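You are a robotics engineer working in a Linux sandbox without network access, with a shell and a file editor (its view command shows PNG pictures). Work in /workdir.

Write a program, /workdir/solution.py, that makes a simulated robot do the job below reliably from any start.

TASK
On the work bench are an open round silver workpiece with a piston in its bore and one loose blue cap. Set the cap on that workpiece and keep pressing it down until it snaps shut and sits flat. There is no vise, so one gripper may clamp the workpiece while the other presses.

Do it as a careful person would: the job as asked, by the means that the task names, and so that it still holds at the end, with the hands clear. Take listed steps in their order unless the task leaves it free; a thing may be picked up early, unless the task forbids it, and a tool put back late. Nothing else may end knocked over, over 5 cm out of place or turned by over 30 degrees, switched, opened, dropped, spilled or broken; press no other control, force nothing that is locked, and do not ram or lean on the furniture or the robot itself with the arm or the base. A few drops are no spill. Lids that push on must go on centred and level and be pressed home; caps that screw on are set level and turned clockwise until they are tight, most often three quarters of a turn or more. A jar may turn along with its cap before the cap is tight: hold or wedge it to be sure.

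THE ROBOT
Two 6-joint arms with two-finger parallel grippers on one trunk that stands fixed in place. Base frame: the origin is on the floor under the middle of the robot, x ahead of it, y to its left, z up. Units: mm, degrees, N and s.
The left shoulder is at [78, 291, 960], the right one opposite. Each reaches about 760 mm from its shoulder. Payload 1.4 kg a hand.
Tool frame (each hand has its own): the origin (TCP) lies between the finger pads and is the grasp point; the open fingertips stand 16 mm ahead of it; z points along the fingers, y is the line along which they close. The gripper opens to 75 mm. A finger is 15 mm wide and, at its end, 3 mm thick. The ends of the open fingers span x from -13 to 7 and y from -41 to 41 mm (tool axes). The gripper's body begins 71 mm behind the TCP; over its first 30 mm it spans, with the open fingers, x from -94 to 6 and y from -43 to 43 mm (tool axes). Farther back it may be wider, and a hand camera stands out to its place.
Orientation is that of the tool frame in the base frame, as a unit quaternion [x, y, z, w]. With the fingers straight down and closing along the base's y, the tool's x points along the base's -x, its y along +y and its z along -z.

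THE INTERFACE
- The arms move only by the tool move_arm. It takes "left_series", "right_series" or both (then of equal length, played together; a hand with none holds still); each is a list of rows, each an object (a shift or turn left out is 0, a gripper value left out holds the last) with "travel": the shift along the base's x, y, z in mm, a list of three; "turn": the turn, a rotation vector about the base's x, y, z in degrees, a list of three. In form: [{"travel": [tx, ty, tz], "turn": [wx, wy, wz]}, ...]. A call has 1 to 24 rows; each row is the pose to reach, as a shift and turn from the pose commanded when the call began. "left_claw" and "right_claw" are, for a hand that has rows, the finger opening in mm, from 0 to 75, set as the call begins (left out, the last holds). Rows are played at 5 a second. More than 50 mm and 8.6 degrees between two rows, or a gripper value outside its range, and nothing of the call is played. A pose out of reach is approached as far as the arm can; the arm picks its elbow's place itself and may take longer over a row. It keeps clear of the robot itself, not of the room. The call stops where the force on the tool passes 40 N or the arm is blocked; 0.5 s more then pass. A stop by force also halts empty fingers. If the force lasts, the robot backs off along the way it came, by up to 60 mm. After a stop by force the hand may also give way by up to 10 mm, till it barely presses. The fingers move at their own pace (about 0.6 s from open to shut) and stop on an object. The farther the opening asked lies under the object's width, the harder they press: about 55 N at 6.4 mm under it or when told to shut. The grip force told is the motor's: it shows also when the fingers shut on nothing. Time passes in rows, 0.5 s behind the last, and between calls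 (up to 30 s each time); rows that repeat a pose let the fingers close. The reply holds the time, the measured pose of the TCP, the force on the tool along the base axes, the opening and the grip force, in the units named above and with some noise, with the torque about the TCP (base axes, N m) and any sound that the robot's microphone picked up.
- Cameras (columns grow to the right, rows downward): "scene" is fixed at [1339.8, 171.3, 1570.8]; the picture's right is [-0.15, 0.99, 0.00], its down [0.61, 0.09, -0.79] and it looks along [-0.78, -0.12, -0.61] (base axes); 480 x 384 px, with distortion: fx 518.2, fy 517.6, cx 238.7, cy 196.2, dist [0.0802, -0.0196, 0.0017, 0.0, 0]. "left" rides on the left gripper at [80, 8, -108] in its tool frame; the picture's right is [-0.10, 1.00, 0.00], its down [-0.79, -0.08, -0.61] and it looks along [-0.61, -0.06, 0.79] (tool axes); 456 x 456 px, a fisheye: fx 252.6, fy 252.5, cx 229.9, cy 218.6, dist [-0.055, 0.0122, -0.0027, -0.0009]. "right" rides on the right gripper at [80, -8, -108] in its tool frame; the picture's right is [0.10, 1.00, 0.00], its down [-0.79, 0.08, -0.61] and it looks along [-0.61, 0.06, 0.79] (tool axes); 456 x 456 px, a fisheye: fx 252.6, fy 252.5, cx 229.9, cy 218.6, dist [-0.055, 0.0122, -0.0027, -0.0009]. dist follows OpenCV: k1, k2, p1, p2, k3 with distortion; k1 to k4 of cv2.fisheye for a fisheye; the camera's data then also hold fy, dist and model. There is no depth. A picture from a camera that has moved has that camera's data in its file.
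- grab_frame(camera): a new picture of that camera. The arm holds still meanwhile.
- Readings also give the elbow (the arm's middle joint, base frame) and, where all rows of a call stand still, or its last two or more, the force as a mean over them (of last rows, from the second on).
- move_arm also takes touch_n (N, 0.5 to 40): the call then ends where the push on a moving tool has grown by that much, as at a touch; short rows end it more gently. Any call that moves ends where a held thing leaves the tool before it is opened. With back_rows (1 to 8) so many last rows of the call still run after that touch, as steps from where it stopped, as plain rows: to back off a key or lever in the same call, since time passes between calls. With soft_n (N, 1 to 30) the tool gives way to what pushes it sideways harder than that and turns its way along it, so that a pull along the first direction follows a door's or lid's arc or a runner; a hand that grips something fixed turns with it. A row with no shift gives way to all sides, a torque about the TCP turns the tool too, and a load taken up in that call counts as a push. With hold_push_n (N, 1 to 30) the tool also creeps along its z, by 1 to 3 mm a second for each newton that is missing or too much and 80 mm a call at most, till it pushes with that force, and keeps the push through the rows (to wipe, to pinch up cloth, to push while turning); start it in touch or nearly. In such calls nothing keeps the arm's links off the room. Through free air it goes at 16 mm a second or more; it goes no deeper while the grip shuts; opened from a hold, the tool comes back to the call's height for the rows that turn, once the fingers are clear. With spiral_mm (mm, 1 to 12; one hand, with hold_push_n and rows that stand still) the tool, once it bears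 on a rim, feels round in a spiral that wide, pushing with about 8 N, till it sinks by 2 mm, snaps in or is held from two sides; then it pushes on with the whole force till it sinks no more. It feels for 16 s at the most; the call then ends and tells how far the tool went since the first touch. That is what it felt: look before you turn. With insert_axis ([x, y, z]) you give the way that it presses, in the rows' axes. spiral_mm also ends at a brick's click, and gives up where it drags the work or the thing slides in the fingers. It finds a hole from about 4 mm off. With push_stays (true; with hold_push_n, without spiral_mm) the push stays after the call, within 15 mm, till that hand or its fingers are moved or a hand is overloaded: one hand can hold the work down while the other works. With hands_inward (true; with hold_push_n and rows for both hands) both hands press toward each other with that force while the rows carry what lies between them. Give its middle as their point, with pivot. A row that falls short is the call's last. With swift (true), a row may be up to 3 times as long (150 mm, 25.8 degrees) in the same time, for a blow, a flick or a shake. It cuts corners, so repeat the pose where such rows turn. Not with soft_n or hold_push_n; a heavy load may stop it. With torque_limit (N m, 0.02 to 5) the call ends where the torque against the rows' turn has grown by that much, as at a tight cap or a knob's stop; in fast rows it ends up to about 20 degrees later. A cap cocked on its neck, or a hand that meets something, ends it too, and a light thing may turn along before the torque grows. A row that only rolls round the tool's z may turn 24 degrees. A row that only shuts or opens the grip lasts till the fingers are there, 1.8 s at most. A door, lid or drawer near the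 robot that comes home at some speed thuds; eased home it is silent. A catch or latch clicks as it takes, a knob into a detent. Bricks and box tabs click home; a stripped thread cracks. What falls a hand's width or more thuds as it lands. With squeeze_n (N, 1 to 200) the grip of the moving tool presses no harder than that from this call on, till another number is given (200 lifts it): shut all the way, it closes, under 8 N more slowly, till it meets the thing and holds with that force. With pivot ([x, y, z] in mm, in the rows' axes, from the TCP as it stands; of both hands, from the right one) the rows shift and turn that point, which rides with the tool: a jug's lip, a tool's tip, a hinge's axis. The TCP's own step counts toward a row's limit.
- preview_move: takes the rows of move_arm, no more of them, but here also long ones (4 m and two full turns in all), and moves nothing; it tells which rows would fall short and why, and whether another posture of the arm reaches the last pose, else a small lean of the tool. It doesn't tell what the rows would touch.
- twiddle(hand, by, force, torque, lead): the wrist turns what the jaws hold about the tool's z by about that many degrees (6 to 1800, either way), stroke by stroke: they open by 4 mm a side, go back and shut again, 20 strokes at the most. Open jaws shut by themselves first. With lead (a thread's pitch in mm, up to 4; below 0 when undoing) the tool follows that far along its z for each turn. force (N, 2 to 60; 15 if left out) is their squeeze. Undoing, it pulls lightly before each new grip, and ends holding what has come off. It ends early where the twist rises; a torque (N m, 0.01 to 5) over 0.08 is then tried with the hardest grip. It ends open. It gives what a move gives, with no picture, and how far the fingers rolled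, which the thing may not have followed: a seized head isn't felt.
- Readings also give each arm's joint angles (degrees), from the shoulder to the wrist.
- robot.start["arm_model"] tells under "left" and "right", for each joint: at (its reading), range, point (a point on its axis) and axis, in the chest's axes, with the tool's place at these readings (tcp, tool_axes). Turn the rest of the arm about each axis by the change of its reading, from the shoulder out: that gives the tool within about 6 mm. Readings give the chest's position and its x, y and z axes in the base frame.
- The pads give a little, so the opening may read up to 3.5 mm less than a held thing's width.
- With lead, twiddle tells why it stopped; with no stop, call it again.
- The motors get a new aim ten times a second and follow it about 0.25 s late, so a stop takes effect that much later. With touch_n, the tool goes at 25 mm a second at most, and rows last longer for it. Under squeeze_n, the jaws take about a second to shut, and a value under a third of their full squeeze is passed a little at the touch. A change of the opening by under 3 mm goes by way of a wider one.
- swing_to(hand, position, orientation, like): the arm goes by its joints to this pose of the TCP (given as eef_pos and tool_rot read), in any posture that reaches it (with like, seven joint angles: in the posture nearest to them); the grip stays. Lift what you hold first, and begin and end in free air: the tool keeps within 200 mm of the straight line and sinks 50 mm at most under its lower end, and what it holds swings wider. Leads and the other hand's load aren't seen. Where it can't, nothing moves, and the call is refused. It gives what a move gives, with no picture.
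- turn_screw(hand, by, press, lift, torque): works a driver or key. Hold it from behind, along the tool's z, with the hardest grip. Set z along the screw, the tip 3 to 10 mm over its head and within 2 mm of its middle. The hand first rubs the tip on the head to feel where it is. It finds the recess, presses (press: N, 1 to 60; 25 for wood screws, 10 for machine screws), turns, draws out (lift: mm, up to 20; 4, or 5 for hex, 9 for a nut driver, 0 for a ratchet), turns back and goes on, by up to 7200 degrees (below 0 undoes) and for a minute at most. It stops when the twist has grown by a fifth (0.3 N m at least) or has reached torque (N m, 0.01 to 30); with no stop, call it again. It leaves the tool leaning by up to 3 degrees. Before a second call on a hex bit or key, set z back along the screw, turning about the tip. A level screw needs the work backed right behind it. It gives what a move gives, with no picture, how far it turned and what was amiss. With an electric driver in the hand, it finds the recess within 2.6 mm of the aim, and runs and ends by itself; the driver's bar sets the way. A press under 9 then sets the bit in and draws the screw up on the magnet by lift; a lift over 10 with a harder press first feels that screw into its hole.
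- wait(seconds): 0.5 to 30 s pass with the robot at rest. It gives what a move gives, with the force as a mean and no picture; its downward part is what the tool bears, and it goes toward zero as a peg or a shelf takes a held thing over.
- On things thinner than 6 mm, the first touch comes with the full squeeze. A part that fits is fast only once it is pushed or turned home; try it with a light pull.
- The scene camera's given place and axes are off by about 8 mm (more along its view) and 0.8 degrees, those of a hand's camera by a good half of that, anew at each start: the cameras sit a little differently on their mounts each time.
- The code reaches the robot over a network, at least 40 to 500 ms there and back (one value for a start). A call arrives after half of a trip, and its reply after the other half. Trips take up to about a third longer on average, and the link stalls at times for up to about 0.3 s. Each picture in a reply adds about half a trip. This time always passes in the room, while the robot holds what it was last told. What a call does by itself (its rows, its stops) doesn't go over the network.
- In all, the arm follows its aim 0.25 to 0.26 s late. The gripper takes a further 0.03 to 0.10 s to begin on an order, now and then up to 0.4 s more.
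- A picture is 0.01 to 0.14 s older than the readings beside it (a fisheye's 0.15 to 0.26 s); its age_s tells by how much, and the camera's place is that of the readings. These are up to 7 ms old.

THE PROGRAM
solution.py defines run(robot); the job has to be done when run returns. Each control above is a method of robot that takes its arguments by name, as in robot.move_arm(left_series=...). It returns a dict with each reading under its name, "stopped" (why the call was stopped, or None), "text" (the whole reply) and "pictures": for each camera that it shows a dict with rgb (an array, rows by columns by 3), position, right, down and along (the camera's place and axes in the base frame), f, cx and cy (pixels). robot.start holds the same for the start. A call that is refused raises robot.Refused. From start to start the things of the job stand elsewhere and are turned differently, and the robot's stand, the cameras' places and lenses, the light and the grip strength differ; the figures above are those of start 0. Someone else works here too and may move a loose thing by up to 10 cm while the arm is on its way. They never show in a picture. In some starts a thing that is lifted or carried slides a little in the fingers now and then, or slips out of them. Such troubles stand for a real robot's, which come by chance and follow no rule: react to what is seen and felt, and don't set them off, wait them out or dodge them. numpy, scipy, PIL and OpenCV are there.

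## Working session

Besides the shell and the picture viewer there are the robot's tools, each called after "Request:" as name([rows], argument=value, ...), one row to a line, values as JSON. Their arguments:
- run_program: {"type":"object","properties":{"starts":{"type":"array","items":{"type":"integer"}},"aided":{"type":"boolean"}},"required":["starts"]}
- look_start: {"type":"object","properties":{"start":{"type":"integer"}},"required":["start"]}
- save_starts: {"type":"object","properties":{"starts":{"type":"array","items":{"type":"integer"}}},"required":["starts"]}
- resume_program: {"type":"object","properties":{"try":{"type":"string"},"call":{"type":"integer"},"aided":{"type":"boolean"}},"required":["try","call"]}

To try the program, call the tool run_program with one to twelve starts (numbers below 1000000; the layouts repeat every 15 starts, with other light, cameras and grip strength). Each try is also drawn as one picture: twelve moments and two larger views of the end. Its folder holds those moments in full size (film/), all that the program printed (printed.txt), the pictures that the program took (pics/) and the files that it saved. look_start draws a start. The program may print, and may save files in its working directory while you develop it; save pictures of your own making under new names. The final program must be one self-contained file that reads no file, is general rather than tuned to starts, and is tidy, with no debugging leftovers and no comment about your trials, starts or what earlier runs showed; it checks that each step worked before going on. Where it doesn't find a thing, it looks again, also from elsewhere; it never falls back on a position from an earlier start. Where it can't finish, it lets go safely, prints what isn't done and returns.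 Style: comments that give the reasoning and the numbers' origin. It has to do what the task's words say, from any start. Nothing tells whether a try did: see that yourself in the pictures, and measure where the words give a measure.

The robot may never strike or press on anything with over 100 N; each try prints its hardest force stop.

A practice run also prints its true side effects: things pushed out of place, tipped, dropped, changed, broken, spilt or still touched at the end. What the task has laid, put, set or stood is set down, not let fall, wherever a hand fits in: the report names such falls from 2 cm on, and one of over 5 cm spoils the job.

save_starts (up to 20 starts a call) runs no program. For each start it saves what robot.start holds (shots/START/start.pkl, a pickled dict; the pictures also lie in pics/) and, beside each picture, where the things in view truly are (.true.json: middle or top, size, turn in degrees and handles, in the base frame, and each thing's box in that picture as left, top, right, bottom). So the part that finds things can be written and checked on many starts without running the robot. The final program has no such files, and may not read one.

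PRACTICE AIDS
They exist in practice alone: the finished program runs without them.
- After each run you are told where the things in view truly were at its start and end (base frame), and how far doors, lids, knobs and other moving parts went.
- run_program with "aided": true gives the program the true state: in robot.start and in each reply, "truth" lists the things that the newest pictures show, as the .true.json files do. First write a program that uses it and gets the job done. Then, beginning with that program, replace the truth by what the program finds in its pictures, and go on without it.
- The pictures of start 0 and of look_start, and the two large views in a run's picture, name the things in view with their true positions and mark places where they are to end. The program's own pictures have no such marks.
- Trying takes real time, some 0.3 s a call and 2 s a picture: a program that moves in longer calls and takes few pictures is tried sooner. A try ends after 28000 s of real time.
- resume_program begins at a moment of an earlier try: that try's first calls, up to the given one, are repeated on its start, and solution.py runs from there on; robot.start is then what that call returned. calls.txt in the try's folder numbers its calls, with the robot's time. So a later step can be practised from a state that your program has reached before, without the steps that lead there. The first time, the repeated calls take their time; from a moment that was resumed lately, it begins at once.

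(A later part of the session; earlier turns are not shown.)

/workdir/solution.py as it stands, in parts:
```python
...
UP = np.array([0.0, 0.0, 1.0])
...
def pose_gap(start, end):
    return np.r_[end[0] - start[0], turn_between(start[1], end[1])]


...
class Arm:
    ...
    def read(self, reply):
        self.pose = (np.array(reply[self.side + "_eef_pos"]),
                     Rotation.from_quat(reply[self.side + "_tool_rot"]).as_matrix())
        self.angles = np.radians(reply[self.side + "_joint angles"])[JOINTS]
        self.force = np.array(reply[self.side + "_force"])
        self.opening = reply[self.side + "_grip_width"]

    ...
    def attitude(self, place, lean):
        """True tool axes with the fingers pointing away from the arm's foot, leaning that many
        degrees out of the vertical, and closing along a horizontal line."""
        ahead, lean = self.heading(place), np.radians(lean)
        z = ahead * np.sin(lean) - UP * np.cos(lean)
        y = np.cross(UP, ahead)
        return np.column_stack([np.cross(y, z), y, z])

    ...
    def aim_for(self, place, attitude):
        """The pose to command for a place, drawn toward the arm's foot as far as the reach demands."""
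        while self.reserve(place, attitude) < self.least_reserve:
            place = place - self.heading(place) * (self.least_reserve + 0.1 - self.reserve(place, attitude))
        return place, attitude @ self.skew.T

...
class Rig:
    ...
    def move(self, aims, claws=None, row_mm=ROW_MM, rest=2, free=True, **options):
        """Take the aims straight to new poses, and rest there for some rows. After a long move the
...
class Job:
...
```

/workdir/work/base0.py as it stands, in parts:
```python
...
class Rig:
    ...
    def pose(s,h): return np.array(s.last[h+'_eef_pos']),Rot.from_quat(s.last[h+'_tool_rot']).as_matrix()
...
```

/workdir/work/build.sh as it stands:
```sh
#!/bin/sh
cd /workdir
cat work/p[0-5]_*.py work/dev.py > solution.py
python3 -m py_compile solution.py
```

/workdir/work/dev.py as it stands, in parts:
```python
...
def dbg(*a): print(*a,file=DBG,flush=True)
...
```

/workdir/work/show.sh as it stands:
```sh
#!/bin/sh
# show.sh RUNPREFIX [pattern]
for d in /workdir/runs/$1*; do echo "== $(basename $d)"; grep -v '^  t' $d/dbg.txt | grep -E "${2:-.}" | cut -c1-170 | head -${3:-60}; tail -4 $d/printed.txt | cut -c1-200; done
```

Request:
run_program(starts=[8,9,12,13,10,0], aided=true)

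```text
start 8: the program ran to its end; ended at 445 s after 221 calls; force stops 0; side effects: none; picture: runs/047_start8/film.png
truly, at the start (base frame, mm): capped workpiece middle [603.0, 50.0, 797.0], turned -90.0 degrees; fitted piston middle [603.0, 50.0, 800.0], turned -170.0 degrees; cap middle [660.0, -80.0, 791.0], turned -90.0 degrees
truly, at the end (base frame, mm): capped workpiece middle [620.0, 79.0, 797.0], turned -79.0 degrees; cap middle [600.0, 44.0, 791.0], turned -80.0 degrees; fitted piston middle [620.0, 79.0, 800.0], turned -158.0 degrees
truly, parts that move: kitchen scale tare button slides from 0 (shut) to 2 (open) mm: -0 at the start, -0 to -0 on the way, -0 at the end
Not done: the left hand is held up.

start 9: the program ran to its end; ended at 559 s after 383 calls; force stops 0; side effects: capped silver/cap tipped; picture: runs/047_start9/film.png
truly, at the start (base frame, mm): capped workpiece middle [617.0, 0.0, 797.0], turned -90.0 degrees; fitted piston middle [617.0, 0.0, 800.0], turned -170.0 degrees; cap middle [660.0, -130.0, 791.0], turned -90.0 degrees
truly, at the end (base frame, mm): capped workpiece middle [626.0, 5.0, 797.0], turned -89.0 degrees; cap middle [618.0, -115.0, 791.0], turned -37.0 degrees; fitted piston middle [626.0, 5.0, 800.0], turned -170.0 degrees
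truly, parts that move: kitchen scale tare button slides from 0 (shut) to 2 (open) mm: -0 at the start, -0 to -0 on the way, -0 at the end
Not done: the cap has missed the bore.

start 12: the program ran to its end; ended at 301 s after 176 calls; force stops 0; side effects: none; picture: runs/047_start12/film.png
truly, at the start (base frame, mm): capped workpiece middle [600.0, 89.0, 797.0], turned -90.0 degrees; cap middle [610.0, -80.0, 791.0], turned -90.0 degrees; fitted piston middle [600.0, 89.0, 800.0], turned -170.0 degrees
truly, at the end (base frame, mm): capped workpiece middle [607.0, 125.0, 797.0], turned -78.0 degrees; cap middle [607.0, 125.0, 813.0], turned -69.0 degrees
truly, parts that move: measure button slides from 0 (shut) to 4 (open) mm: -0 at the start, -0 to -0 on the way, -0 at the end; kitchen scale tare button slides from 0 (shut) to 2 (open) mm: -0 at the start, -0 to -0 on the way, -0 at the end
Done: the cap has snapped shut and sits flat.

start 13: the program ran to its end; ended at 534 s after 327 calls; force stops 0; side effects: none; picture: runs/047_start13/film.png
truly, at the start (base frame, mm): capped workpiece middle [683.0, 50.0, 797.0], turned -90.0 degrees; cap middle [660.0, -80.0, 791.0], turned -90.0 degrees; fitted piston middle [683.0, 50.0, 800.0], turned -170.0 degrees
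truly, at the end (base frame, mm): capped workpiece middle [703.0, 41.0, 797.0], turned -89.0 degrees; cap middle [612.0, 76.0, 791.0], turned 149.0 degrees
truly, parts that move: kitchen scale tare button slides from 0 (shut) to 2 (open) mm: -0 at the start, -0 to -0 on the way, -0 at the end
Not done: the left hand is held up.
While withdrawing: the left hand is held up.

start 10: the program ran to its end; ended at 232 s after 134 calls; force stops 0; side effects: none; picture: runs/047_start10/film.png
truly, at the start (base frame, mm): capped workpiece middle [723.0, 0.0, 797.0], turned -90.0 degrees; cap middle [710.0, -130.0, 791.0], turned -90.0 degrees
truly, at the end (base frame, mm): capped workpiece middle [727.0, 3.0, 797.0], turned -90.0 degrees
Done: the cap has snapped shut and sits flat.

start 0: the program ran to its end; ended at 243 s after 124 calls; force stops 0; side effects: none; picture: runs/047_start0/film.png
truly, at the start (base frame, mm): capped workpiece middle [656.0, 100.0, 797.0], turned -90.0 degrees; fitted piston middle [656.0, 100.0, 800.0], turned -170.0 degrees
truly, at the end (base frame, mm): capped workpiece middle [656.0, 100.0, 797.0], turned -90.0 degrees; fitted piston middle [656.0, 100.0, 800.0], turned -170.0 degrees
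Not done: the cap lies out of reach.
```

```bash
cd /workdir/work && sh show.sh 047_start0 . 40; sh show.sh 047_start8 'cap \[|setback|DROP|shove|pressed|lean|^work' 70 | tail -52
```

```text
== 047_start0
[pic 0] mount right [-3.4  1.2 -1.7] 0.98
[pic 1] mount left [ 2.9 -1.   8.7] 0.97
survey [738.6 -20.8 763.1] [(array([ 640.9, -192.2,  743.4]), 0.41), (array([660.2,  93.6, 800.2]), 0.68)]
[pic 2] cap [719.7 -26.3 787.6] [ 0.2 -0.1] 0.92 skew [0. 0. 0.] TRUE [   0.1 -140.8  -25. ] tilt 0 W [656. 100.]
work [664.  109.  799.2] 0.63 
lean least 56.0 wanted 56.5 to place 62.5
[pic 3] cap [716.3 -26.8 793.2] [ 0.4 -0. ] 0.83 skew [0. 0. 0.] TRUE [  -0.1 -140.8  -25. ] tilt 0 W [656. 100.]
work [660.2 101.8 806. ] 0.63 
lean least 55.5 wanted 56.0 to place 60.5
[pic 4] cap [716.9 -26.8 794.6] [-0.1 -0.3] 0.81 skew [ 0.1 -0.4 -0.2] TRUE [  -0.1 -140.8  -25. ] tilt 0 W [656. 100.]
lean least 55.5 wanted 56.0 to place 60.5
grip miss [-3.1 -1.8  1.1]
sag [-4.3 -1.7 -4.2]
[pic 5] held [-11.4  -0.2  20.8] [-1.8 -0.1] 0.76 depth 10.7
[pic 6] cap [720.  -25.2 796. ] [0.3 0.8] 0.72 skew [ 0.2 -0.2 -0.3] TRUE [   0.8 -141.2  -25. ] tilt 0 W [656. 100.]
lean least 57.5 wanted 57.5 to place 61.5
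!! setback the cap lies out of reach
[pic 7] cap [727.6 -24.6 789.8] [13.4  1. ] 0.93 skew [-0.1 -0.8  0.2] TRUE [   1.3 -141.2  -25. ] tilt 0 W [656. 100.]
work [664.9 108.6 801.6] 0.70 
lean least 59.5 wanted 60.0 to place 64.0
[pic 8] cap [718.4 -27.9 794.2] [-0.2 -0.6] 0.95 skew [-0.1 -0.8  0.2] TRUE [   1.2 -141.2  -25. ] tilt 0 W [656. 100.]
lean least 56.0 wanted 56.0 to place 63.0
[pic 9] cap [719.  -28.  794.4] [ 0.1 -0.1] 0.79 skew [ 0.1 -0.4 -0.2] TRUE [   1.2 -141.2  -25. ] tilt 0 W [656. 100.]
lean least 56.0 wanted 56.5 to place 63.5
grip miss [-6.2 -2.   0.5]
sag [-2.9 -0.7  3.2]
[pic 10] held [-0.7  0.  18.1] [-0.2 -1.3] 0.84 depth 4.2
[pic 11] cap [723.  -25.2 795.8] [0.1 0.3] 0.82 skew [ 0.2 -0.4 -0.3] TRUE [   3.6 -140.1  -25. ] tilt 0 W [656. 100.]
lean least 58.0 wanted 58.5 to place 63.5
!! setback the cap lies out of reach
[pic 12] cap [733.6 -20.3 788.2] [12.7  4.4] 1.00 skew [-0.  -0.6 -0. ] TRUE [   3.6 -140.1  -25. ] tilt 0 W [656. 100.]
work [667.8 112.  799.1] 0.68 
lean least 62.0 wanted 62.0 to place 65.0
[pic 13] cap [720.3 -25.3 794.1] [-0.  -0.2] 0.94 skew [-0.  -0.6 -0. ] TRUE [   3.5 -140.1  -25. ] tilt 0 W [656. 100.]
lean least 57.0 wanted 57.5 to place 65.0
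[pic 14] cap [721.8 -24.9 794.6] [-0.1 -0.2] 0.79 skew [ 0.1 -0.5 -0.1] TRUE [   3.5 -140.1  -25. ] tilt 0 W [656. 100.]
lean least 57.5 wanted 57.5 to place 64.5
!! setback the cap lies out of reach
[pic 15] cap [729.3 -22.8 789. ] [13.1  0.6] 0.88 skew [ 0.2 -0.4 -0.3] TRUE [   3.7 -140.1  -25. ] tilt 0 W [656. 100.]
work [660.  102.3 803.8] 0.64 
Not done: the cap lies out of reach.
shove to [16.1 31.5  4.3]
[pic 11] cap [629.3  12.1 790.6] [ 23.6 -52.2] 1.00 skew [ 0.1  1.1 -0.1] TRUE [-38.  -56.7 -11. ] tilt 90 W [621.  79.]
work [622.8  81.9 802.3] 0.78 
lean least 38.0 wanted 52.0 to place 52.0
[pic 12] cap [621.8   5.8 805.5] [ 22.2 -52.8] 0.90 skew [ 0.1  1.1 -0.1] TRUE [-37.8 -56.9 -11. ] tilt 90 W [621.  79.]
work [620.9  79.1 809.7] 0.55 
lean least 36.5 wanted 52.0 to place 52.0
shove from [-0.1 -0.4 -2.2] way [-15.5  36.9  -0. ]
shove to [-15.5  34.5  -6.7]
[pic 13] cap [614.5  34.7 796.5] [10.6 -3.4] 1.00 skew [0. 0. 0.] TRUE [ -4.3 -39.7 -25. ] tilt 0 W [621.  79.]
work [630.   71.3 810.4] 0.85 
lean least 31.5 wanted 37.5 to place 37.5
[pic 14] cap [606.5  40.5 800.3] [-2.3  1.3] 0.89 skew [0. 0. 0.] TRUE [ -4.4 -39.7 -25. ] tilt 0 W [621.  79.]
work [629.9  76.4 811.4] 0.82 
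lean least 26.5 wanted 35.0 to place 35.0
[pic 15] cap [605.5  40.2 802. ] [0.3 0.2] 0.89 skew [-0.1  2.7  0.1] TRUE [ -6.6 -39.7 -25. ] tilt 0 W [623.  77.]
work [628.1  74.1 814.7] 0.73 
lean least 27.0 wanted 35.0 to place 35.0
!! setback the left hand is held up
[pic 16] cap [612.9  33.7 794. ] [12.3 -5.1] 1.00 skew [-0.4  2.4  0.3] TRUE [-10.  -41.4 -25. ] tilt 0 W [627.  77.]
work [633.7  69.4 808.5] 0.78 
lean least 29.0 wanted 36.5 to place 36.5
[pic 17] cap [603.8  39.1 800.8] [-0.2 -0.1] 0.90 skew [-0.4  2.4  0.3] TRUE [-10.1 -41.4 -25. ] tilt 0 W [627.  77.]
work [630.7  71.6 813.8] 0.88 
lean least 26.5 wanted 35.5 to place 35.5
[pic 18] cap [604.5  38.  802.2] [ 0.1 -0. ] 0.89 skew [-0.3  2.6  0.2] TRUE [ -7.3 -40.1 -25. ] tilt 0 W [624.  77.]
work [629.6  71.4 814.8] 0.69 
lean least 27.0 wanted 35.5 to place 35.5
!! setback the left hand is held up
[pic 19] cap [612.   32.7 794.3] [12.  -5.4] 1.00 skew [-0.3  2.5  0.2] TRUE [-10.8 -41.9 -25. ] tilt 0 W [628.  77.]
work [631.3  69.  811. ] 0.74 
lean least 28.5 wanted 36.0 to place 36.0
[pic 20] cap [603.8  38.8 800.7] [-0.1  0. ] 0.90 skew [-0.3  2.5  0.2] TRUE [-11.  -41.9 -25. ] tilt 0 W [628.  77.]
work [632.1  71.6 813.2] 0.85 
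lean least 26.5 wanted 36.0 to place 36.0
[pic 21] cap [605.5  39.1 801.9] [-0.1  0.1] 0.88 skew [-0.3  2.6  0.2] TRUE [ -7.8 -39.2 -25. ] tilt 0 W [624.  76.]
work [627.4  71.6 815.5] 0.67 
lean least 27.0 wanted 35.0 to place 35.0
!! setback the left hand is held up
[pic 22] cap [612.9  33.5 793. ] [12.  -5.5] 0.99 skew [-0.3  2.7  0.2] TRUE [-14. -40. -25.] tilt 0 W [630.  74.]
work [645.7  64.5 801.8] 0.76 
lean least 28.5 wanted 39.0 to place 39.0
[pic 23] cap [603.5  39.8 801.5] [ 0.2 -0.4] 0.91 skew [-0.3  2.7  0.2] TRUE [-14.1 -40.  -25. ] tilt 0 W [630.  74.]
work [634.2  69.5 814. ] 0.85 
lean least 27.0 wanted 36.5 to place 36.5
[pic 24] cap [604.6  39.6 801.1] [0.1 0.1] 0.91 skew [-0.1  2.3  0.1] TRUE [-14.1 -40.  -25. ] tilt 0 W [630.  74.]
work [635.1  70.  813.4] 0.68 
lean least 27.0 wanted 37.0 to place 37.0
!! setback the left hand is held up
[pic 25] cap [613.7  32.2 793. ] [11.2 -5.6] 0.99 skew [-0.2  2.3  0.1] TRUE [ -5.  -40.2 -25. ] tilt 0 W [622.  78.]
work [636.7  69.9 803.3] 0.74 
Not done: the left hand is held up.
```

```bash
cd /workdir/work && sh show.sh 047_start13 'cap \[|setback|DROP|shove|pressed|lean|spot|held' 90
```

```text
== 047_start13
[pic 2] cap [666.7 -83.8 776.7] [2.5 1.6] 0.94 skew [0. 0. 0.] TRUE [ -65.3 -114.7  -25. ] tilt 0 W [683.  50.]
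lean least 37.5 wanted 59.0 to place 59.0
[pic 3] cap [670.5 -83.3 780.4] [3.2 2.8] 0.99 skew [0. 0. 0.] TRUE [ -65.2 -114.8  -25. ] tilt 0 W [683.  50.]
lean least 45.5 wanted 50.5 to place 65.0
[pic 4] cap [673.2 -80.3 783.2] [-0.1 -0. ] 0.96 skew [-1.  -3.9  1.3] TRUE [ -65.5 -114.6  -25. ] tilt 0 W [683.  50.]
lean least 45.5 wanted 50.5 to place 65.0
[pic 5] held [ 0.3 -0.2  8.3] [ 0.5 -6.7] 0.66 depth 9.3
[pic 6] cap [676.1 -78.6 783.7] [-0.3 -0.3] 0.89 skew [-1.  -3.9  1.3] TRUE [ -65.6 -114.6  -25. ] tilt 0 W [683.  50.]
lean least 45.5 wanted 50.5 to place 64.5
[pic 7] held [ 2.5 -0.3  6.7] [ 2.4 -5.4] 0.70 depth 8.6
[pic 8] cap [675.  -78.6 783.9] [-0.1  0.1] 0.88 skew [-0.9 -3.5  1.1] TRUE [ -65.3 -113.6  -25. ] tilt 0 W [683.  50.]
lean least 45.0 wanted 50.5 to place 64.5
[pic 9] held [ 3.9 -0.6  7.1] [ 1.6 -6. ] 0.70 depth 7.4
spot [603.   81.4 770.9]
DROP at 29.808807776352786 [  6.  -33.8   0. ]
!! setback dropped
[pic 10] !! setback the cap is not in the fingers
[pic 11] cap [642.   77.9 784.9] [10.6 -3.9] 1.00 skew [0. 0. 0.] TRUE [-61.4   6.5 -25. ] tilt 180 W [683.  50.]
lean least 33.0 wanted 52.0 to place 52.0
[pic 12] cap [635.6  80.7 791.4] [-0.8 -2.7] 0.88 skew [0. 0. 0.] TRUE [-61.4   6.6 -25. ] tilt 180 W [683.  50.]
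lean least 32.0 wanted 52.0 to place 52.0
[pic 13] cap [634.3  74.3 791.6] [-0.7  0.6] 0.88 skew [ 1.7 -0.3 -2.2] TRUE [-61.4   5.9 -25. ] tilt 180 W [683.  50.]
lean least 31.0 wanted 52.0 to place 52.0
[pic 14] held [-1.5 -0.4 11.8] [-1.8  1.7] 0.76 depth 8.4
[pic 15] !! setback the cap is out of sight
[pic 18] cap [637.4  68.8 785.5] [13.6 -4.5] 1.00 skew [ 1.6  0.6 -2. ] TRUE [-61.7   3.3 -25. ] tilt 180 W [683.  50.]
lean least 32.0 wanted 52.0 to place 52.0
[pic 19] cap [634.   76.9 791.5] [ 0.9 -0.7] 0.86 skew [ 1.6  0.6 -2. ] TRUE [-61.6   3.9 -25. ] tilt 180 W [683.  50.]
lean least 32.5 wanted 52.0 to place 52.0
[pic 20] cap [634.6  74.8 791.9] [-0.4  0.6] 0.76 skew [ 1.8 -0.4 -2.3] TRUE [-61.6   3.8 -25. ] tilt 180 W [683.  50.]
lean least 31.5 wanted 52.0 to place 52.0
[pic 21] held [ 2.5 -0.2 11.6] [-0.8  1. ] 0.81 depth 5.5
[pic 22] held [ 2.6 -0.3 10.7] [0.1 0.1] 0.67 depth 6.0
[pic 23] held [ 2.3 -0.3 11.8] [ 3.1 -0.6] 0.74 depth 5.6
[pic 24] held [ 2.2 -0.3 11.6] [ 1.3 -0. ] 0.72 depth 5.7
[pic 27] held [ 1.7 -0.4 12.5] [-1.7  1.4] 0.80 depth 5.5
pressed 13 False gap -2.1 tilt 2.2 [ 3.4 -0.5 -3.8] Fz 3.3 TRUE [-11.7  -0.4   0. ] tilt 180 W [694.  45.]
!! setback the cap has missed the bore
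[pic 28] held [ 1.9 -0.5 12.5] [-1.1  1.2] 0.81 depth 5.4
[pic 29] held [ 2.2 -0.2 12. ] [ 1.4 -1.9] 0.76 depth 5.4
[pic 30] held [ 2.6 -0.2 11.1] [-0.8  0.3] 0.82 depth 5.8
[pic 31] held [ 2.5 -0.2 11.1] [-1.5  0.5] 0.83 depth 5.8
[pic 32] held [ 2.4 -0.3 11.5] [-1.6  0.7] 0.85 depth 5.7
[pic 33] held [ 2.4 -0.3 11.3] [-1.4  0.8] 0.80 depth 5.8
[pic 34] held [ 2.5 -0.3 11.1] [-1.3  0.9] 0.77 depth 5.8
[pic 37] held [ 1.9 -0.2 12.4] [ 0.9 -0.7] 0.64 depth 5.5
pressed 13 False gap -2.0 tilt 1.2 [-7.4 -0.7 -4. ] Fz 2.3 TRUE [-9.8  0.4  0. ] tilt 180 W [693.  45.]
!! setback the cap has missed the bore
[pic 38] held [ 1.9 -0.4 11.4] [-0.8  0.9] 0.58 depth 6.0
[pic 39] held [ 2.5 -0.1 10.8] [0.1 0. ] 0.64 depth 6.0
[pic 40] held [ 2.4 -0.2 10.9] [-0.1  0.3] 0.82 depth 6.0
[pic 43] held [ 1.9 -0.3 11.5] [-0.3  1. ] 0.60 depth 6.0
pressed 13 False gap 0.9 tilt 1.0 [ 4.9  0.3 -3. ] Fz 2.3 TRUE [0.9 0.4 1. ] tilt 180 W [695.  44.]
[pic 44] held [ 2.  -0.3 11.5] [-0.6  1.6] 0.60 depth 6.0
pressed 18 False gap 0.8 tilt 1.7 [ 5.   1.1 -3. ] Fz 1.5 TRUE [0.9 0.4 1. ] tilt 180 W [695.  44.]
!! setback stopped in row 11 (left hand): the arm was blocked; the commanded pose is now the measured one
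[pic 45] held [ 2.2 -0.2 10.9] [-0.2  1.1] 0.64 depth 6.1
[pic 46] held [ 2.4 -0.1 11.3] [ 1.3 -1.1] 0.64 depth 5.7
[pic 47] held [ 2.2 -0.2 11.3] [ 0.2 -0.3] 0.66 depth 5.9
[pic 48] held [ 2.1 -0.2 11.4] [ 0.7 -0.6] 0.66 depth 5.9
[pic 49] held [ 2.4 -0.2 10.8] [ 0.9 -0.5] 0.67 depth 6.0
[pic 52] held [ 1.8 -0.3 11.3] [-1.9  0.8] 0.59 depth 6.2
pressed 13 False gap -2.8 tilt 2.1 [-9.6 -2.4 -4.3] Fz 4.1 TRUE [-12.1   0.6   0. ] tilt 179 W [697.  43.]
!! setback the cap has missed the bore
[pic 53] held [ 1.8 -0.4 11.4] [-0.9  1.1] 0.52 depth 6.2
!! setback the left hand is held up
[pic 54] held [ 1.8 -0.4 11.5] [ 5.5 -3.4] 0.66 depth 6.1
[pic 55] held [ 1.5 -0.5 12.4] [ 0.8 -0.4] 0.63 depth 5.8
[pic 56] held [ 2.3 -0.2 11. ] [ 2.3 -1. ] 0.60 depth 6.0
[pic 57] held [ 2.4 -0.2 11. ] [ 0.7 -0.5] 0.66 depth 5.9
[pic 60] held [ 2.2 -0.2 10.4] [-1.5  1. ] 0.61 depth 6.4
pressed 13 False gap 0.5 tilt 1.7 [ 0.9 -0.9 -4.1] Fz 4.8 TRUE [ 0.4 -0.9  1. ] tilt 179 W [698.  43.]
[pic 61] held [ 2.  -0.3 11.3] [-0.2  0.4] 0.64 depth 6.1
pressed 18 False gap -0.2 tilt 0.4 [-0.2 -0.4 -4.2] Fz 4.9 TRUE [-1.9 -0.7  0. ] tilt 180 W [698.  43.]
!! setback the cap has missed the bore
[pic 62] held [ 1.8 -0.4 11.7] [ 1.7 -0.9] 0.66 depth 5.9
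[pic 63] held [ 2.2 -0.2 10.9] [ 2.9 -1.6] 0.67 depth 6.2
[pic 64] held [ 2.3 -0.2 11. ] [ 1.4 -1.2] 0.63 depth 6.0
[pic 65] held [ 2.3 -0.2 10.7] [ 0.  -0.1] 0.76 depth 6.1
spot [674.4 123.1 784.3]
Not done: the left hand is held up.
While withdrawing: the left hand is held up.
```

```bash
cd /workdir/work && grep -n "held up" ../runs/047_start13/dbg.txt; n=$(grep -n "held up" ../runs/047_start13/dbg.txt | head -1 | cut -d: -f1); sed -n "$((n-14)),$((n+3))p" ../runs/047_start13/dbg.txt | cut -c1-170; echo ...; tail -32 ../runs/047_start13/dbg.txt | cut -c1-170
```

```text
355:!! setback the left hand is held up
 draw [-8.6 -0.2 -4. ] Fz 4.7 
[pic 51] drawn [-8.6 -0.2 -4. ] Fz 4.7 TRUE [-8.5 -0.2  0. ] tilt 177 W [696.  44.]
  t 383.4 l at [684.8  49.9 825.3] err [14.  -7.2 30.3] [-1.4 -3.6 -0.1] F [ 5.3 -1.6  4.1] w 38.5 q3 53
[pic 52] held [ 1.8 -0.3 11.3] [-1.9  0.8] 0.59 depth 6.2
pressed 13 False gap -2.8 tilt 2.1 [-9.6 -2.4 -4.3] Fz 4.1 TRUE [-12.1   0.6   0. ] tilt 179 W [697.  43.]
!! setback the cap has missed the bore
  t 386.2 l at [681.6  50.4 826.9] err [-2.8  0.9  1.5] [ 0.5  1.2 -0.1] F [0.3 0.7 0.3] w 38.5 q3 51
[pic 53] held [ 1.8 -0.4 11.4] [-0.9  1.1] 0.52 depth 6.2
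  t 388.3 l at [672.4  54.  829. ] err [ -8.8   3.8 -17.9] [ 1.4  3.3 -0. ] F [ 1.4 -0.8 -1.2] w 38.5 q3 49
  t 390.0 l at [673.6  53.2 832.6] err [-13.6   5.8 -20.3] [1.9 4.8 0.1] F [ 3.9 -1.8  0.2] w 38.5 q3 48
  t 391.6 l at [678.   51.6 837.1] err [-14.9   6.4 -21.8] [ 2.1  5.1 -0.1] F [ 3.7 -2.5  0.2] w 38.5 q3 48
  t 393.3 l at [679.   50.7 841.1] err [-14.9   5.9 -23.8] [ 2.2  5.3 -0.1] F [ 1.   0.  -0.6] w 38.5 q3 47
  t 394.8 l at [679.1  50.7 841.4] err [-15.5   6.1 -27.3] [ 2.3  5.5 -0.1] F [-0.1  0.3 -1.1] w 38.5 q3 47
  t 396.2 l at [679.7  50.8 844.4] err [-15.6   6.3 -29.4] [2.4 5.6 0. ] F [ 6.  -1.9 -1.7] w 38.5 q3 47
!! setback the left hand is held up
  t 398.7 l at [667.5  55.5 834.9] err [-12.2   4.7  -9.5] [ 1.7  3.9 -0.1] F [-2.8  0.6  0.2] w 38.5 q3 46
[pic 54] held [ 1.8 -0.4 11.5] [ 5.5 -3.4] 0.66 depth 6.1
  t 400.6 l at [654.9  60.1 835.7] err [-12.3   5.  -12.1] [1.8 4.1 0. ] F [-6.5  3.6  0. ] w 38.5 q3 42
...
  t 488.1 l at [698.3  41.9 831.1] err [-14.    4.8 -19.1] [ 2.   4.6 -0.1] F [-1.8 -0.3 -0.1] w 38.5 q3 30
  t 489.6 l at [699.4  42.6 836.5] err [-13.5   5.2 -16.7] [ 2.   4.7 -0.1] F [-0.2  0.4 -0.2] w 38.5 q3 28
[pic 64] held [ 2.3 -0.2 11. ] [ 1.4 -1.2] 0.63 depth 6.0
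work [705.9  41.  808.4] 0.71 
offset [ 1.8 -1.5  6.3] TRUE [-1.5 -1.7  9. ] tilt 179 W [701.  42.]
  t 493.0 l at [694.8  44.2 827.8] err [-6.2  1.1 -8.4] [ 1.1  2.3 -0.3] F [ 0.4 -0.2 -0.1] w 38.5 q3 32
  t 494.6 l at [695.5  45.4 828. ] err [-10.1   3.1 -13.6] [ 1.5  3.5 -0.1] F [ 5.9 -2.8  0.5] w 38.5 q3 33
  t 496.3 l at [695.1  45.3 828.8] err [-14.5   4.7 -18.8] [ 2.1  4.9 -0.1] F [-4.5  1.9  0.1] w 38.5 q3 32
  t 498.0 l at [699.9  43.4 833.5] err [-14.1   4.4 -18.9] [ 2.1  4.7 -0. ] F [ 3.3 -0.8 -0.2] w 38.5 q3 32
  t 499.3 l at [700.   43.5 833.5] err [-14.8   4.7 -20.6] [2.1 4.9 0.1] F [ 1.3  0.  -0.9] w 38.5 q3 32
  t 500.8 l at [701.1  43.2 837.6] err [-14.4   4.7 -19.7] [2.1 4.9 0. ] F [ 2.9 -2.4 -0.9] w 38.5 q3 31
[pic 65] held [ 2.3 -0.2 10.7] [ 0.  -0.1] 0.76 depth 6.1
work [708.2  41.2 808.9] 0.74 
offset [ 1.8 -1.5  7. ] TRUE [-1.5 -1.7 10. ] tilt 180 W [703.  41.]
  t 504.2 l at [693.9  46.1 828.4] err [-9.1  2.7 -8.3] [ 1.2  3.  -0.4] F [ 2.8 -1.4  1.1] w 38.5 q3 27
  t 505.9 l at [697.5  44.2 828. ] err [-11.5   2.8 -14.1] [ 1.6  3.7 -0.3] F [-2.2  0.9 -0.7] w 38.5 q3 27
  t 507.5 l at [699.3  44.8 828.6] err [-13.8   4.  -19.5] [ 1.9  4.6 -0.2] F [ 2.4 -0.2 -0.6] w 38.5 q3 25
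  t 509.2 l at [701.1  44.  832.6] err [-14.7   4.2 -21.4] [ 2.2  5.1 -0.2] F [-3.9  1.6 -0.9] w 38.5 q3 24
  t 510.7 l at [702.   43.5 834.7] err [-15.2   4.1 -22. ] [ 2.1  5.1 -0.1] F [-1.8  0.3 -0.9] w 38.5 q3 24
  t 512.0 l at [702.8  43.4 833.7] err [-15.2   4.1 -24.3] [ 2.1  5.1 -0.1] F [ 1.4 -0.1 -0.8] w 38.5 q3 25
  t 513.2 l at [702.9  43.5 833.9] err [-15.1   4.2 -26. ] [ 2.2  5.1 -0.1] F [ 1.2 -0.8 -1.4] w 38.5 q3 25
  t 514.7 l at [701.7  44.3 833.3] err [-16.4   5.  -29.9] [ 2.3  5.7 -0.1] F [-0.7  0.8 -2.4] w 38.5 q3 25
spot [674.4 123.1 784.3]
  t 516.7 l at [686.8  49.4 830.1] err [-12.6   4.2 -17.7] [ 1.7  4.2 -0.1] F [-2.9  0.7 -1.1] w 38.5 q3 24
  t 518.5 l at [692.   46.6 839.4] err [-13.4   4.5 -14.4] [ 1.9  4.7 -0.1] F [ 1.3 -0.4 -0.1] w 38.5 q3 18
  t 520.2 l at [696.   45.3 836. ] err [-14.9   4.2 -23.3] [ 2.1  5.1 -0.1] F [ 0.6 -1.3 -1.4] w 38.5 q3 21
  t 521.9 l at [700.5  44.3 860.3] err [-11.4   3.2  -5. ] [1.6 3.5 0.1] F [-2.7  2.2  2. ] w 38.5 q3 16
  t 523.6 l at [697.5  45.7 841.1] err [-14.    4.4 -18.2] [ 1.9  4.7 -0.1] F [-2.1  0.  -0.1] w 38.5 q3 20
  t 525.0 l at [699.3  44.5 853.4] err [-12.8   3.3 -10.3] [ 1.7  4.  -0. ] F [ 1.2 -0.6  0.2] w 38.5 q3 17
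  t 526.5 l at [694.8  46.6 833.3] err [-17.3   5.2 -26.7] [ 2.4  5.5 -0.1] F [-1.3 -0.3 -1.2] w 38.5 q3 22
  t 529.8 l at [669.7  55.6 872.8] err [-13.7   4.4 -20.5] [ 1.9  4.8 -0.3] F [ 0.2  0.4 -0.5] w 38.5 q3 22
  t 534.1 l at [286.4 154.8 948.6] err [-10.5   3.7 -17.6] [-0.   4.8 -0.4] F [ 3.9 -0.1  1.1] w 74.8 q3 100
```

```bash
cd /workdir/work && cat > t50.py <<'E'
import re,glob,sys,numpy as np,os
rows={}
for d in sorted(glob.glob('/workdir/runs/0[3-9]*'))+sorted(glob.glob('/workdir/runs/1*')):
    f=d+'/dbg.txt'
    if not os.path.exists(f): continue
    st=int(d.split('start')[-1].split('_')[0]) if 'start' in d else -1
    for l in open(f):
        m=re.search(r't ([\d.]+) ([lr]) at \[(.*?)\] err \[(.*?)\] \[(.*?)\] F \[(.*?)\] w ([\d.]+)',l)
        if not m: continue
        at,e,r=[np.array(m.group(i).split(),float) for i in (3,4,5)]
        if at[2]>833: rows.setdefault((st%15,st,m.group(2)),[]).append(np.r_[np.linalg.norm(e),e[2],np.linalg.norm(r)])
for k in sorted(rows):
    a=np.array(rows[k])
    if len(a)>12: print(k,len(a),'err95 %.0f'%np.percentile(a[:,0],95),'z %.0f..%.0f'%tuple(np.percentile(a[:,1],[5,95])),'rot95 %.1f'%np.percentile(a[:,2],95))
E
python3 t50.py
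```

```text
(0, 0, 'r') 51 err95 13 z -13..9 rot95 1.3
(0, 45, 'l') 23 err95 15 z -14..7 rot95 1.5
(1, 46, 'l') 53 err95 31 z -15..28 rot95 4.4
(1, 46, 'r') 13 err95 15 z -14..5 rot95 1.5
(2, 2, 'r') 304 err95 26 z -13..22 rot95 4.7
(2, 17, 'r') 23 err95 13 z -12..8 rot95 1.3
(3, 3, 'l') 85 err95 14 z -13..7 rot95 1.7
(3, 3, 'r') 30 err95 15 z -15..9 rot95 1.6
(3, 48, 'r') 140 err95 13 z -13..8 rot95 1.4
(4, 4, 'l') 33 err95 14 z -13..6 rot95 1.5
(4, 4, 'r') 28 err95 15 z -14..6 rot95 1.7
(5, 5, 'r') 50 err95 16 z -16..11 rot95 1.6
(5, 50, 'r') 18 err95 22 z -19..8 rot95 4.5
(6, 6, 'l') 30 err95 13 z -12..7 rot95 1.5
(6, 51, 'r') 14 err95 9 z -8..8 rot95 1.3
(7, 7, 'l') 30 err95 14 z -13..6 rot95 1.4
(7, 7, 'r') 54 err95 16 z -16..10 rot95 1.4
(7, 52, 'r') 139 err95 39 z -17..28 rot95 8.8
(8, 8, 'l') 90 err95 11 z -10..9 rot95 1.2
(8, 8, 'r') 76 err95 15 z -14..9 rot95 1.5
(8, 53, 'l') 15 err95 12 z -11..6 rot95 1.0
(8, 53, 'r') 96 err95 15 z -14..10 rot95 1.6
(9, 9, 'r') 385 err95 31 z -14..25 rot95 5.2
(9, 54, 'r') 107 err95 27 z -14..24 rot95 3.9
(10, 10, 'r') 61 err95 39 z -16..36 rot95 5.2
(10, 25, 'r') 63 err95 38 z -12..35 rot95 5.2
(10, 40, 'r') 55 err95 15 z -15..9 rot95 1.4
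(10, 55, 'l') 13 err95 5 z -3..4 rot95 0.9
(10, 55, 'r') 148 err95 17 z -16..11 rot95 1.5
(11, 41, 'l') 30 err95 16 z -16..9 rot95 1.5
(11, 41, 'r') 257 err95 18 z -17..7 rot95 1.5
(12, 12, 'l') 108 err95 28 z -12..20 rot95 4.9
(12, 12, 'r') 32 err95 14 z -14..9 rot95 1.4
(13, 13, 'l') 100 err95 29 z -24..8 rot95 5.7
(13, 13, 'r') 27 err95 14 z -14..10 rot95 1.4
(14, 14, 'r') 18 err95 16 z -16..10 rot95 1.6
(14, 29, 'r') 31 err95 39 z -14..36 rot95 5.5
```

```bash
cd /workdir/work && n=$(grep -n "was blocked" ../runs/047_start13/dbg.txt | head -1 | cut -d: -f1); sed -n "$((n-7)),$((n+14))p" ../runs/047_start13/dbg.txt | cut -c1-330; grep -l -E "^!! (stopped|  ?\[)" ../runs/0[3-9]*/dbg.txt | wc -l; grep -h -E "^!! " ../runs/0[3-9]*/dbg.txt | grep -v setback | sed -E 's/[0-9]+/N/g' | cut -c1-260 | sort | uniq -c | sort -rn | head -20; ls ../runs/047_start13; sed -n 1,3p ../runs/047_start13/calls.txt | cut -c1-300
```

```text
pressed 13 False gap 0.9 tilt 1.0 [ 4.9  0.3 -3. ] Fz 2.3 TRUE [0.9 0.4 1. ] tilt 180 W [695.  44.]
  t 307.2 l at [695.2  46.  826.2] err [15.7 -5.  30.5] [-1.8 -4.9  0.3] F [-6.9  1.8  2.4] w 38.5 q3 39
  t 312.7 l at [696.   46.2 826.1] err [16.1 -5.8 30. ] [-1.9 -4.7  0.1] F [-8.2  3.1  1.5] w 38.5 q3 38
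[pic 44] held [ 2.  -0.3 11.5] [-0.6  1.6] 0.60 depth 6.0
pressed 18 False gap 0.8 tilt 1.7 [ 5.   1.1 -3. ] Fz 1.5 TRUE [0.9 0.4 1. ] tilt 180 W [695.  44.]
  t 314.7 l at [696.   46.2 826.1] err [16.1 -5.8 30. ] [-1.9 -4.6  0.2] F [-5.6  2.6  3.1] w 38.5 q3 38
  t 317.5 l at [702.1  42.8 830.8] err [21.4 -9.4 34.8] [-2.8 -6.9 -0. ] F [-11.8   4.5   3.2] w 38.5 q3 38
!! stopped in row 11 (left hand): the arm was blocked; the commanded pose is now the measured one ['stopped in row 11 (left hand): the arm was blocked; the commanded pose is now the measured one']
!! setback stopped in row 11 (left hand): the arm was blocked; the commanded pose is now the measured one
  t 318.8 l at [699.1  43.8 827.1] err [-3.   1.  -3.7] [0.5 1.2 0. ] F [-4.5  1.8  0.5] w 38.5 q3 38
[pic 45] held [ 2.2 -0.2 10.9] [-0.2  1.1] 0.64 depth 6.1
  t 320.7 l at [689.5  47.5 829. ] err [ -9.2   3.8 -17.1] [1.4 3.2 0. ] F [ 0.1  0.7 -1.3] w 38.5 q3 35
  t 322.3 l at [690.8  46.5 831.8] err [-13.8   5.7 -20.3] [2.  4.7 0. ] F [ 3.6 -1.2 -0.2] w 38.5 q3 34
  t 324.0 l at [696.4  45.3 840.1] err [-14.1   6.6 -18. ] [ 2.1  5.1 -0.1] F [-6.3  2.6 -0.5] w 38.5 q3 32
  t 325.5 l at [697.5  43.6 839.2] err [-13.7   5.4 -22.8] [ 2.   4.8 -0.1] F [-0.4  0.2 -1.2] w 38.5 q3 33
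  t 326.9 l at [697.6  43.6 843.1] err [-13.9   5.4 -23.4] [ 2.1  5.  -0.1] F [ 1.5 -0.2 -0.9] w 38.5 q3 32
[pic 46] held [ 2.4 -0.1 11.3] [ 1.3 -1.1] 0.64 depth 5.7
work [700.3  43.5 808.2] 0.67 
  t 332.8 l at [690.1  46.9 828.2] err [-6.5  1.7 -7.7] [ 1.   2.4 -0.1] F [ 7.8 -2.4  1.9] w 38.5 q3 39
  t 334.5 l at [689.4  47.  828.2] err [-12.    3.2 -12.6] [ 1.7  4.  -0. ] F [ 4.1 -1.6 -0.3] w 38.5 q3 39
  t 336.2 l at [691.2  46.9 828.5] err [-15.5   4.4 -18.3] [ 2.1  5.  -0. ] F [-4.5  1.2 -0.3] w 38.5 q3 39
  t 337.9 l at [696.5  44.8 836.9] err [-14.3   3.6 -15.9] [ 2.   4.9 -0.2] F [ 0.  -0.4  0.9] w 38.5 q3 38
28
     20 !!  ['heard: snap']
     13 !! stopped in row N (right hand): the force on the tool passed its limit at N N (the readings are from after the stop); the commanded pose is now the measured one ['stopped in row N (right hand): the force on the tool passed its limit at N N (the readings are 
      2 !! stopped in row N (right hand): the held thing left the tool; the commanded pose is now the measured one ['stopped in row N (right hand): the held thing left the tool; the commanded pose is now the measured one']
      1 !! stopped in row N (right hand): the arm was blocked; the commanded pose is now the measured one ['stopped in row N (right hand): the arm was blocked; the commanded pose is now the measured one']
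      1 !! stopped in row N (left hand): the held thing left the tool; the commanded pose is now the measured one ['stopped in row N (left hand): the held thing left the tool; the commanded pose is now the measured one']
      1 !! stopped in row N (left hand): the arm was blocked; the commanded pose is now the measured one ['stopped in row N (left hand): the arm was blocked; the commanded pose is now the measured one']
      1 !!  ['right hand out of reach, approached as far as the arm can: row N (row N: the arm would meet the other arm; short by N.N mm and N.N degrees)']
      1 !!  ['right hand out of reach, approached as far as the arm can: row N (row N: the arm is stretched; short by N.N mm and N.N degrees)']
      1 !!  ['right hand out of reach, approached as far as the arm can: row N (row N: joint N at its end (N is at the shoulder); short by N.N mm and N.N degrees)']
      1 !!  ['heard: thud, thud']
      1 !!  ['heard: thud']
calls.txt
dbg.txt
film
film.png
log.pkl
pics
printed.txt
solution.py
1 3.4 s move_arm
2 3.6 s grab_frame
3 4.0 s grab_frame
```

```bash
cd /workdir/work && sh build.sh && cat >> ../solution.py <<'E'

def run(robot):
    job = Job(robot); rig = job.rig; arm = rig.arms[0]
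    place = np.array([600.0, -100.0, 880.0])
    rig.move({arm: arm.aim_for(place, arm.attitude(place, 45.0))})
    print('err', pose_gap(arm.aim, arm.pose)[:3], arm.tcp)
    # put the robot's aim off from the one on record
    r = robot.move_arm(right_series=[{"travel": [-10, 4, -12], "turn": [1, 3.5, 0]}] * 5); arm.read(r)
    print('err off', pose_gap(arm.aim, arm.pose)[:3], arm.tcp)
    for k in range(3):
        want = arm.pose if k < 2 else (arm.tcp + UP * 20, arm.pose[1])
        r = robot.swing_to(hand='right', position=want[0].tolist(), orientation=Rotation.from_matrix(want[1]).as_quat().tolist(), like=r['right_joint angles'])
        if k == 0: print(r['text'][:900])
        arm.read(r); arm.aim = want
        g = pose_gap(arm.aim, arm.pose); print('t', r['t'], 'after swing', g[:3], np.degrees(g[3:]), arm.tcp)
    for dz in (30, -30, 30):
        rig.move({arm: (arm.aim[0] + UP * dz, arm.aim[1])}); g = pose_gap(arm.aim, arm.pose); print('moved', dz, g[:3], np.degrees(g[3:]))
    print(robot.preview_move(right_series=[{"travel": [0, 0, 1]}])['text'][:500])
E
```

```text
(no output)
```

Request:
run_program(starts=[13], aided=true)

```text
start 13: the program ran to its end; ended at 16 s after 9 calls; force stops 0; side effects: none; picture: runs/048_start13/film.png
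truly, at the start (base frame, mm): capped workpiece middle [683.0, 50.0, 797.0], turned -90.0 degrees; cap middle [660.0, -80.0, 791.0], turned -90.0 degrees; fitted piston middle [683.0, 50.0, 800.0], turned -170.0 degrees
truly, at the end (base frame, mm): capped workpiece middle [683.0, 50.0, 797.0], turned -90.0 degrees; cap middle [660.0, -80.0, 791.0], turned -90.0 degrees; fitted piston middle [683.0, 50.0, 800.0], turned -170.0 degrees; hex key middle [860.0, -160.0, 787.0], turned -70.0 degrees; piston middle [862.0, -278.0, 798.0], turned -90.0 degrees; sponge middle [903.0, 20.0, 801.0]; piston middle [876.0, -314.0, 798.0], turned -90.0 degrees; piston middle [922.0, -284.0, 798.0], turned -90.0 degrees; piston middle [859.0, -370.0, 798.0], turned -90.0 degrees; piston tray middle [895.0, -330.0, 793.0], turned -90.0 degrees; piston middle [901.0, -376.0, 798.0], turned -90.0 degrees; piston middle [927.0, -345.0, 798.0], turned -90.0 degrees; cross screwdriver middle [1013.0, -90.0, 800.0], turned -86.0 degrees; steel parts dish middle [938.0, 150.0, 806.0], turned -90.0 degrees
err [-4.  -1.   2.8] [ 596.  -101.   882.8]
err off [-9.7  3.4 -8.2] [590.3 -96.6 871.8]
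t: 6.4
left_eef_pos: [297.0, 151.2, 966.2]
left_tool_rot: [0.0, 1.0, -0.004, -0.002]
left_force: [0.4, 0.3, 0.7]
left_wrist_torque: [0.0, 0.01, -0.01]
left_grip_width: 75.1
left_grasp_force: 0.1
left_joint angles: [27.7, 10.0, 0.0, 96.9, 73.1, 89.6, 27.7]
left_elbow: [119.6, 268.0, 1218.0]
right_eef_pos: [590.5, -96.7, 872.0]
right_tool_rot: [-0.159, 0.919, 0.077, 0.354]
right_force: [-1.3, -1.0, -0.1]
right_wrist_torque: [0.04, -0.05, 0.02]
right_grip_width: 74.8
right_grasp_force: 0.0
right_joint angles: [20.6, 42.4, 0.0, 78.8, 16.4, 89.0, 1.4]
right_elbow: [243.1, -230.7, 1156.3]
chest position: [0.2, 0.1, 960.0]
chest axes: [[1.0, 0.0, 0.0], [0.0, 1.0, 0.0], [0.0, 0.0, 1.0]]
t 6.4 after swing [ 0.2 -0.1  0.2] [-0.1 -0.1  0.1] [590.5 -96.7 872. ]
t 7.3 after swing [ 0.1 -0.1 -0.1] [ 0.   0.  -0.1] [590.6 -96.8 871.9]
t 8.2 after swing [ -3.1  -1.9 -14.7] [-0.6  1.5 -0.1] [587.5 -98.7 877.2]
moved 30 [-1.5 -0.5 -9.3] [-0.3  0.9  0.1]
moved -30 [0.7 0.1 8.5] [ 0.3 -0.6 -0.1]
moved 30 [-2.  -0.8 -9.8] [-0.4  1.   0. ]
every row is in reach
```

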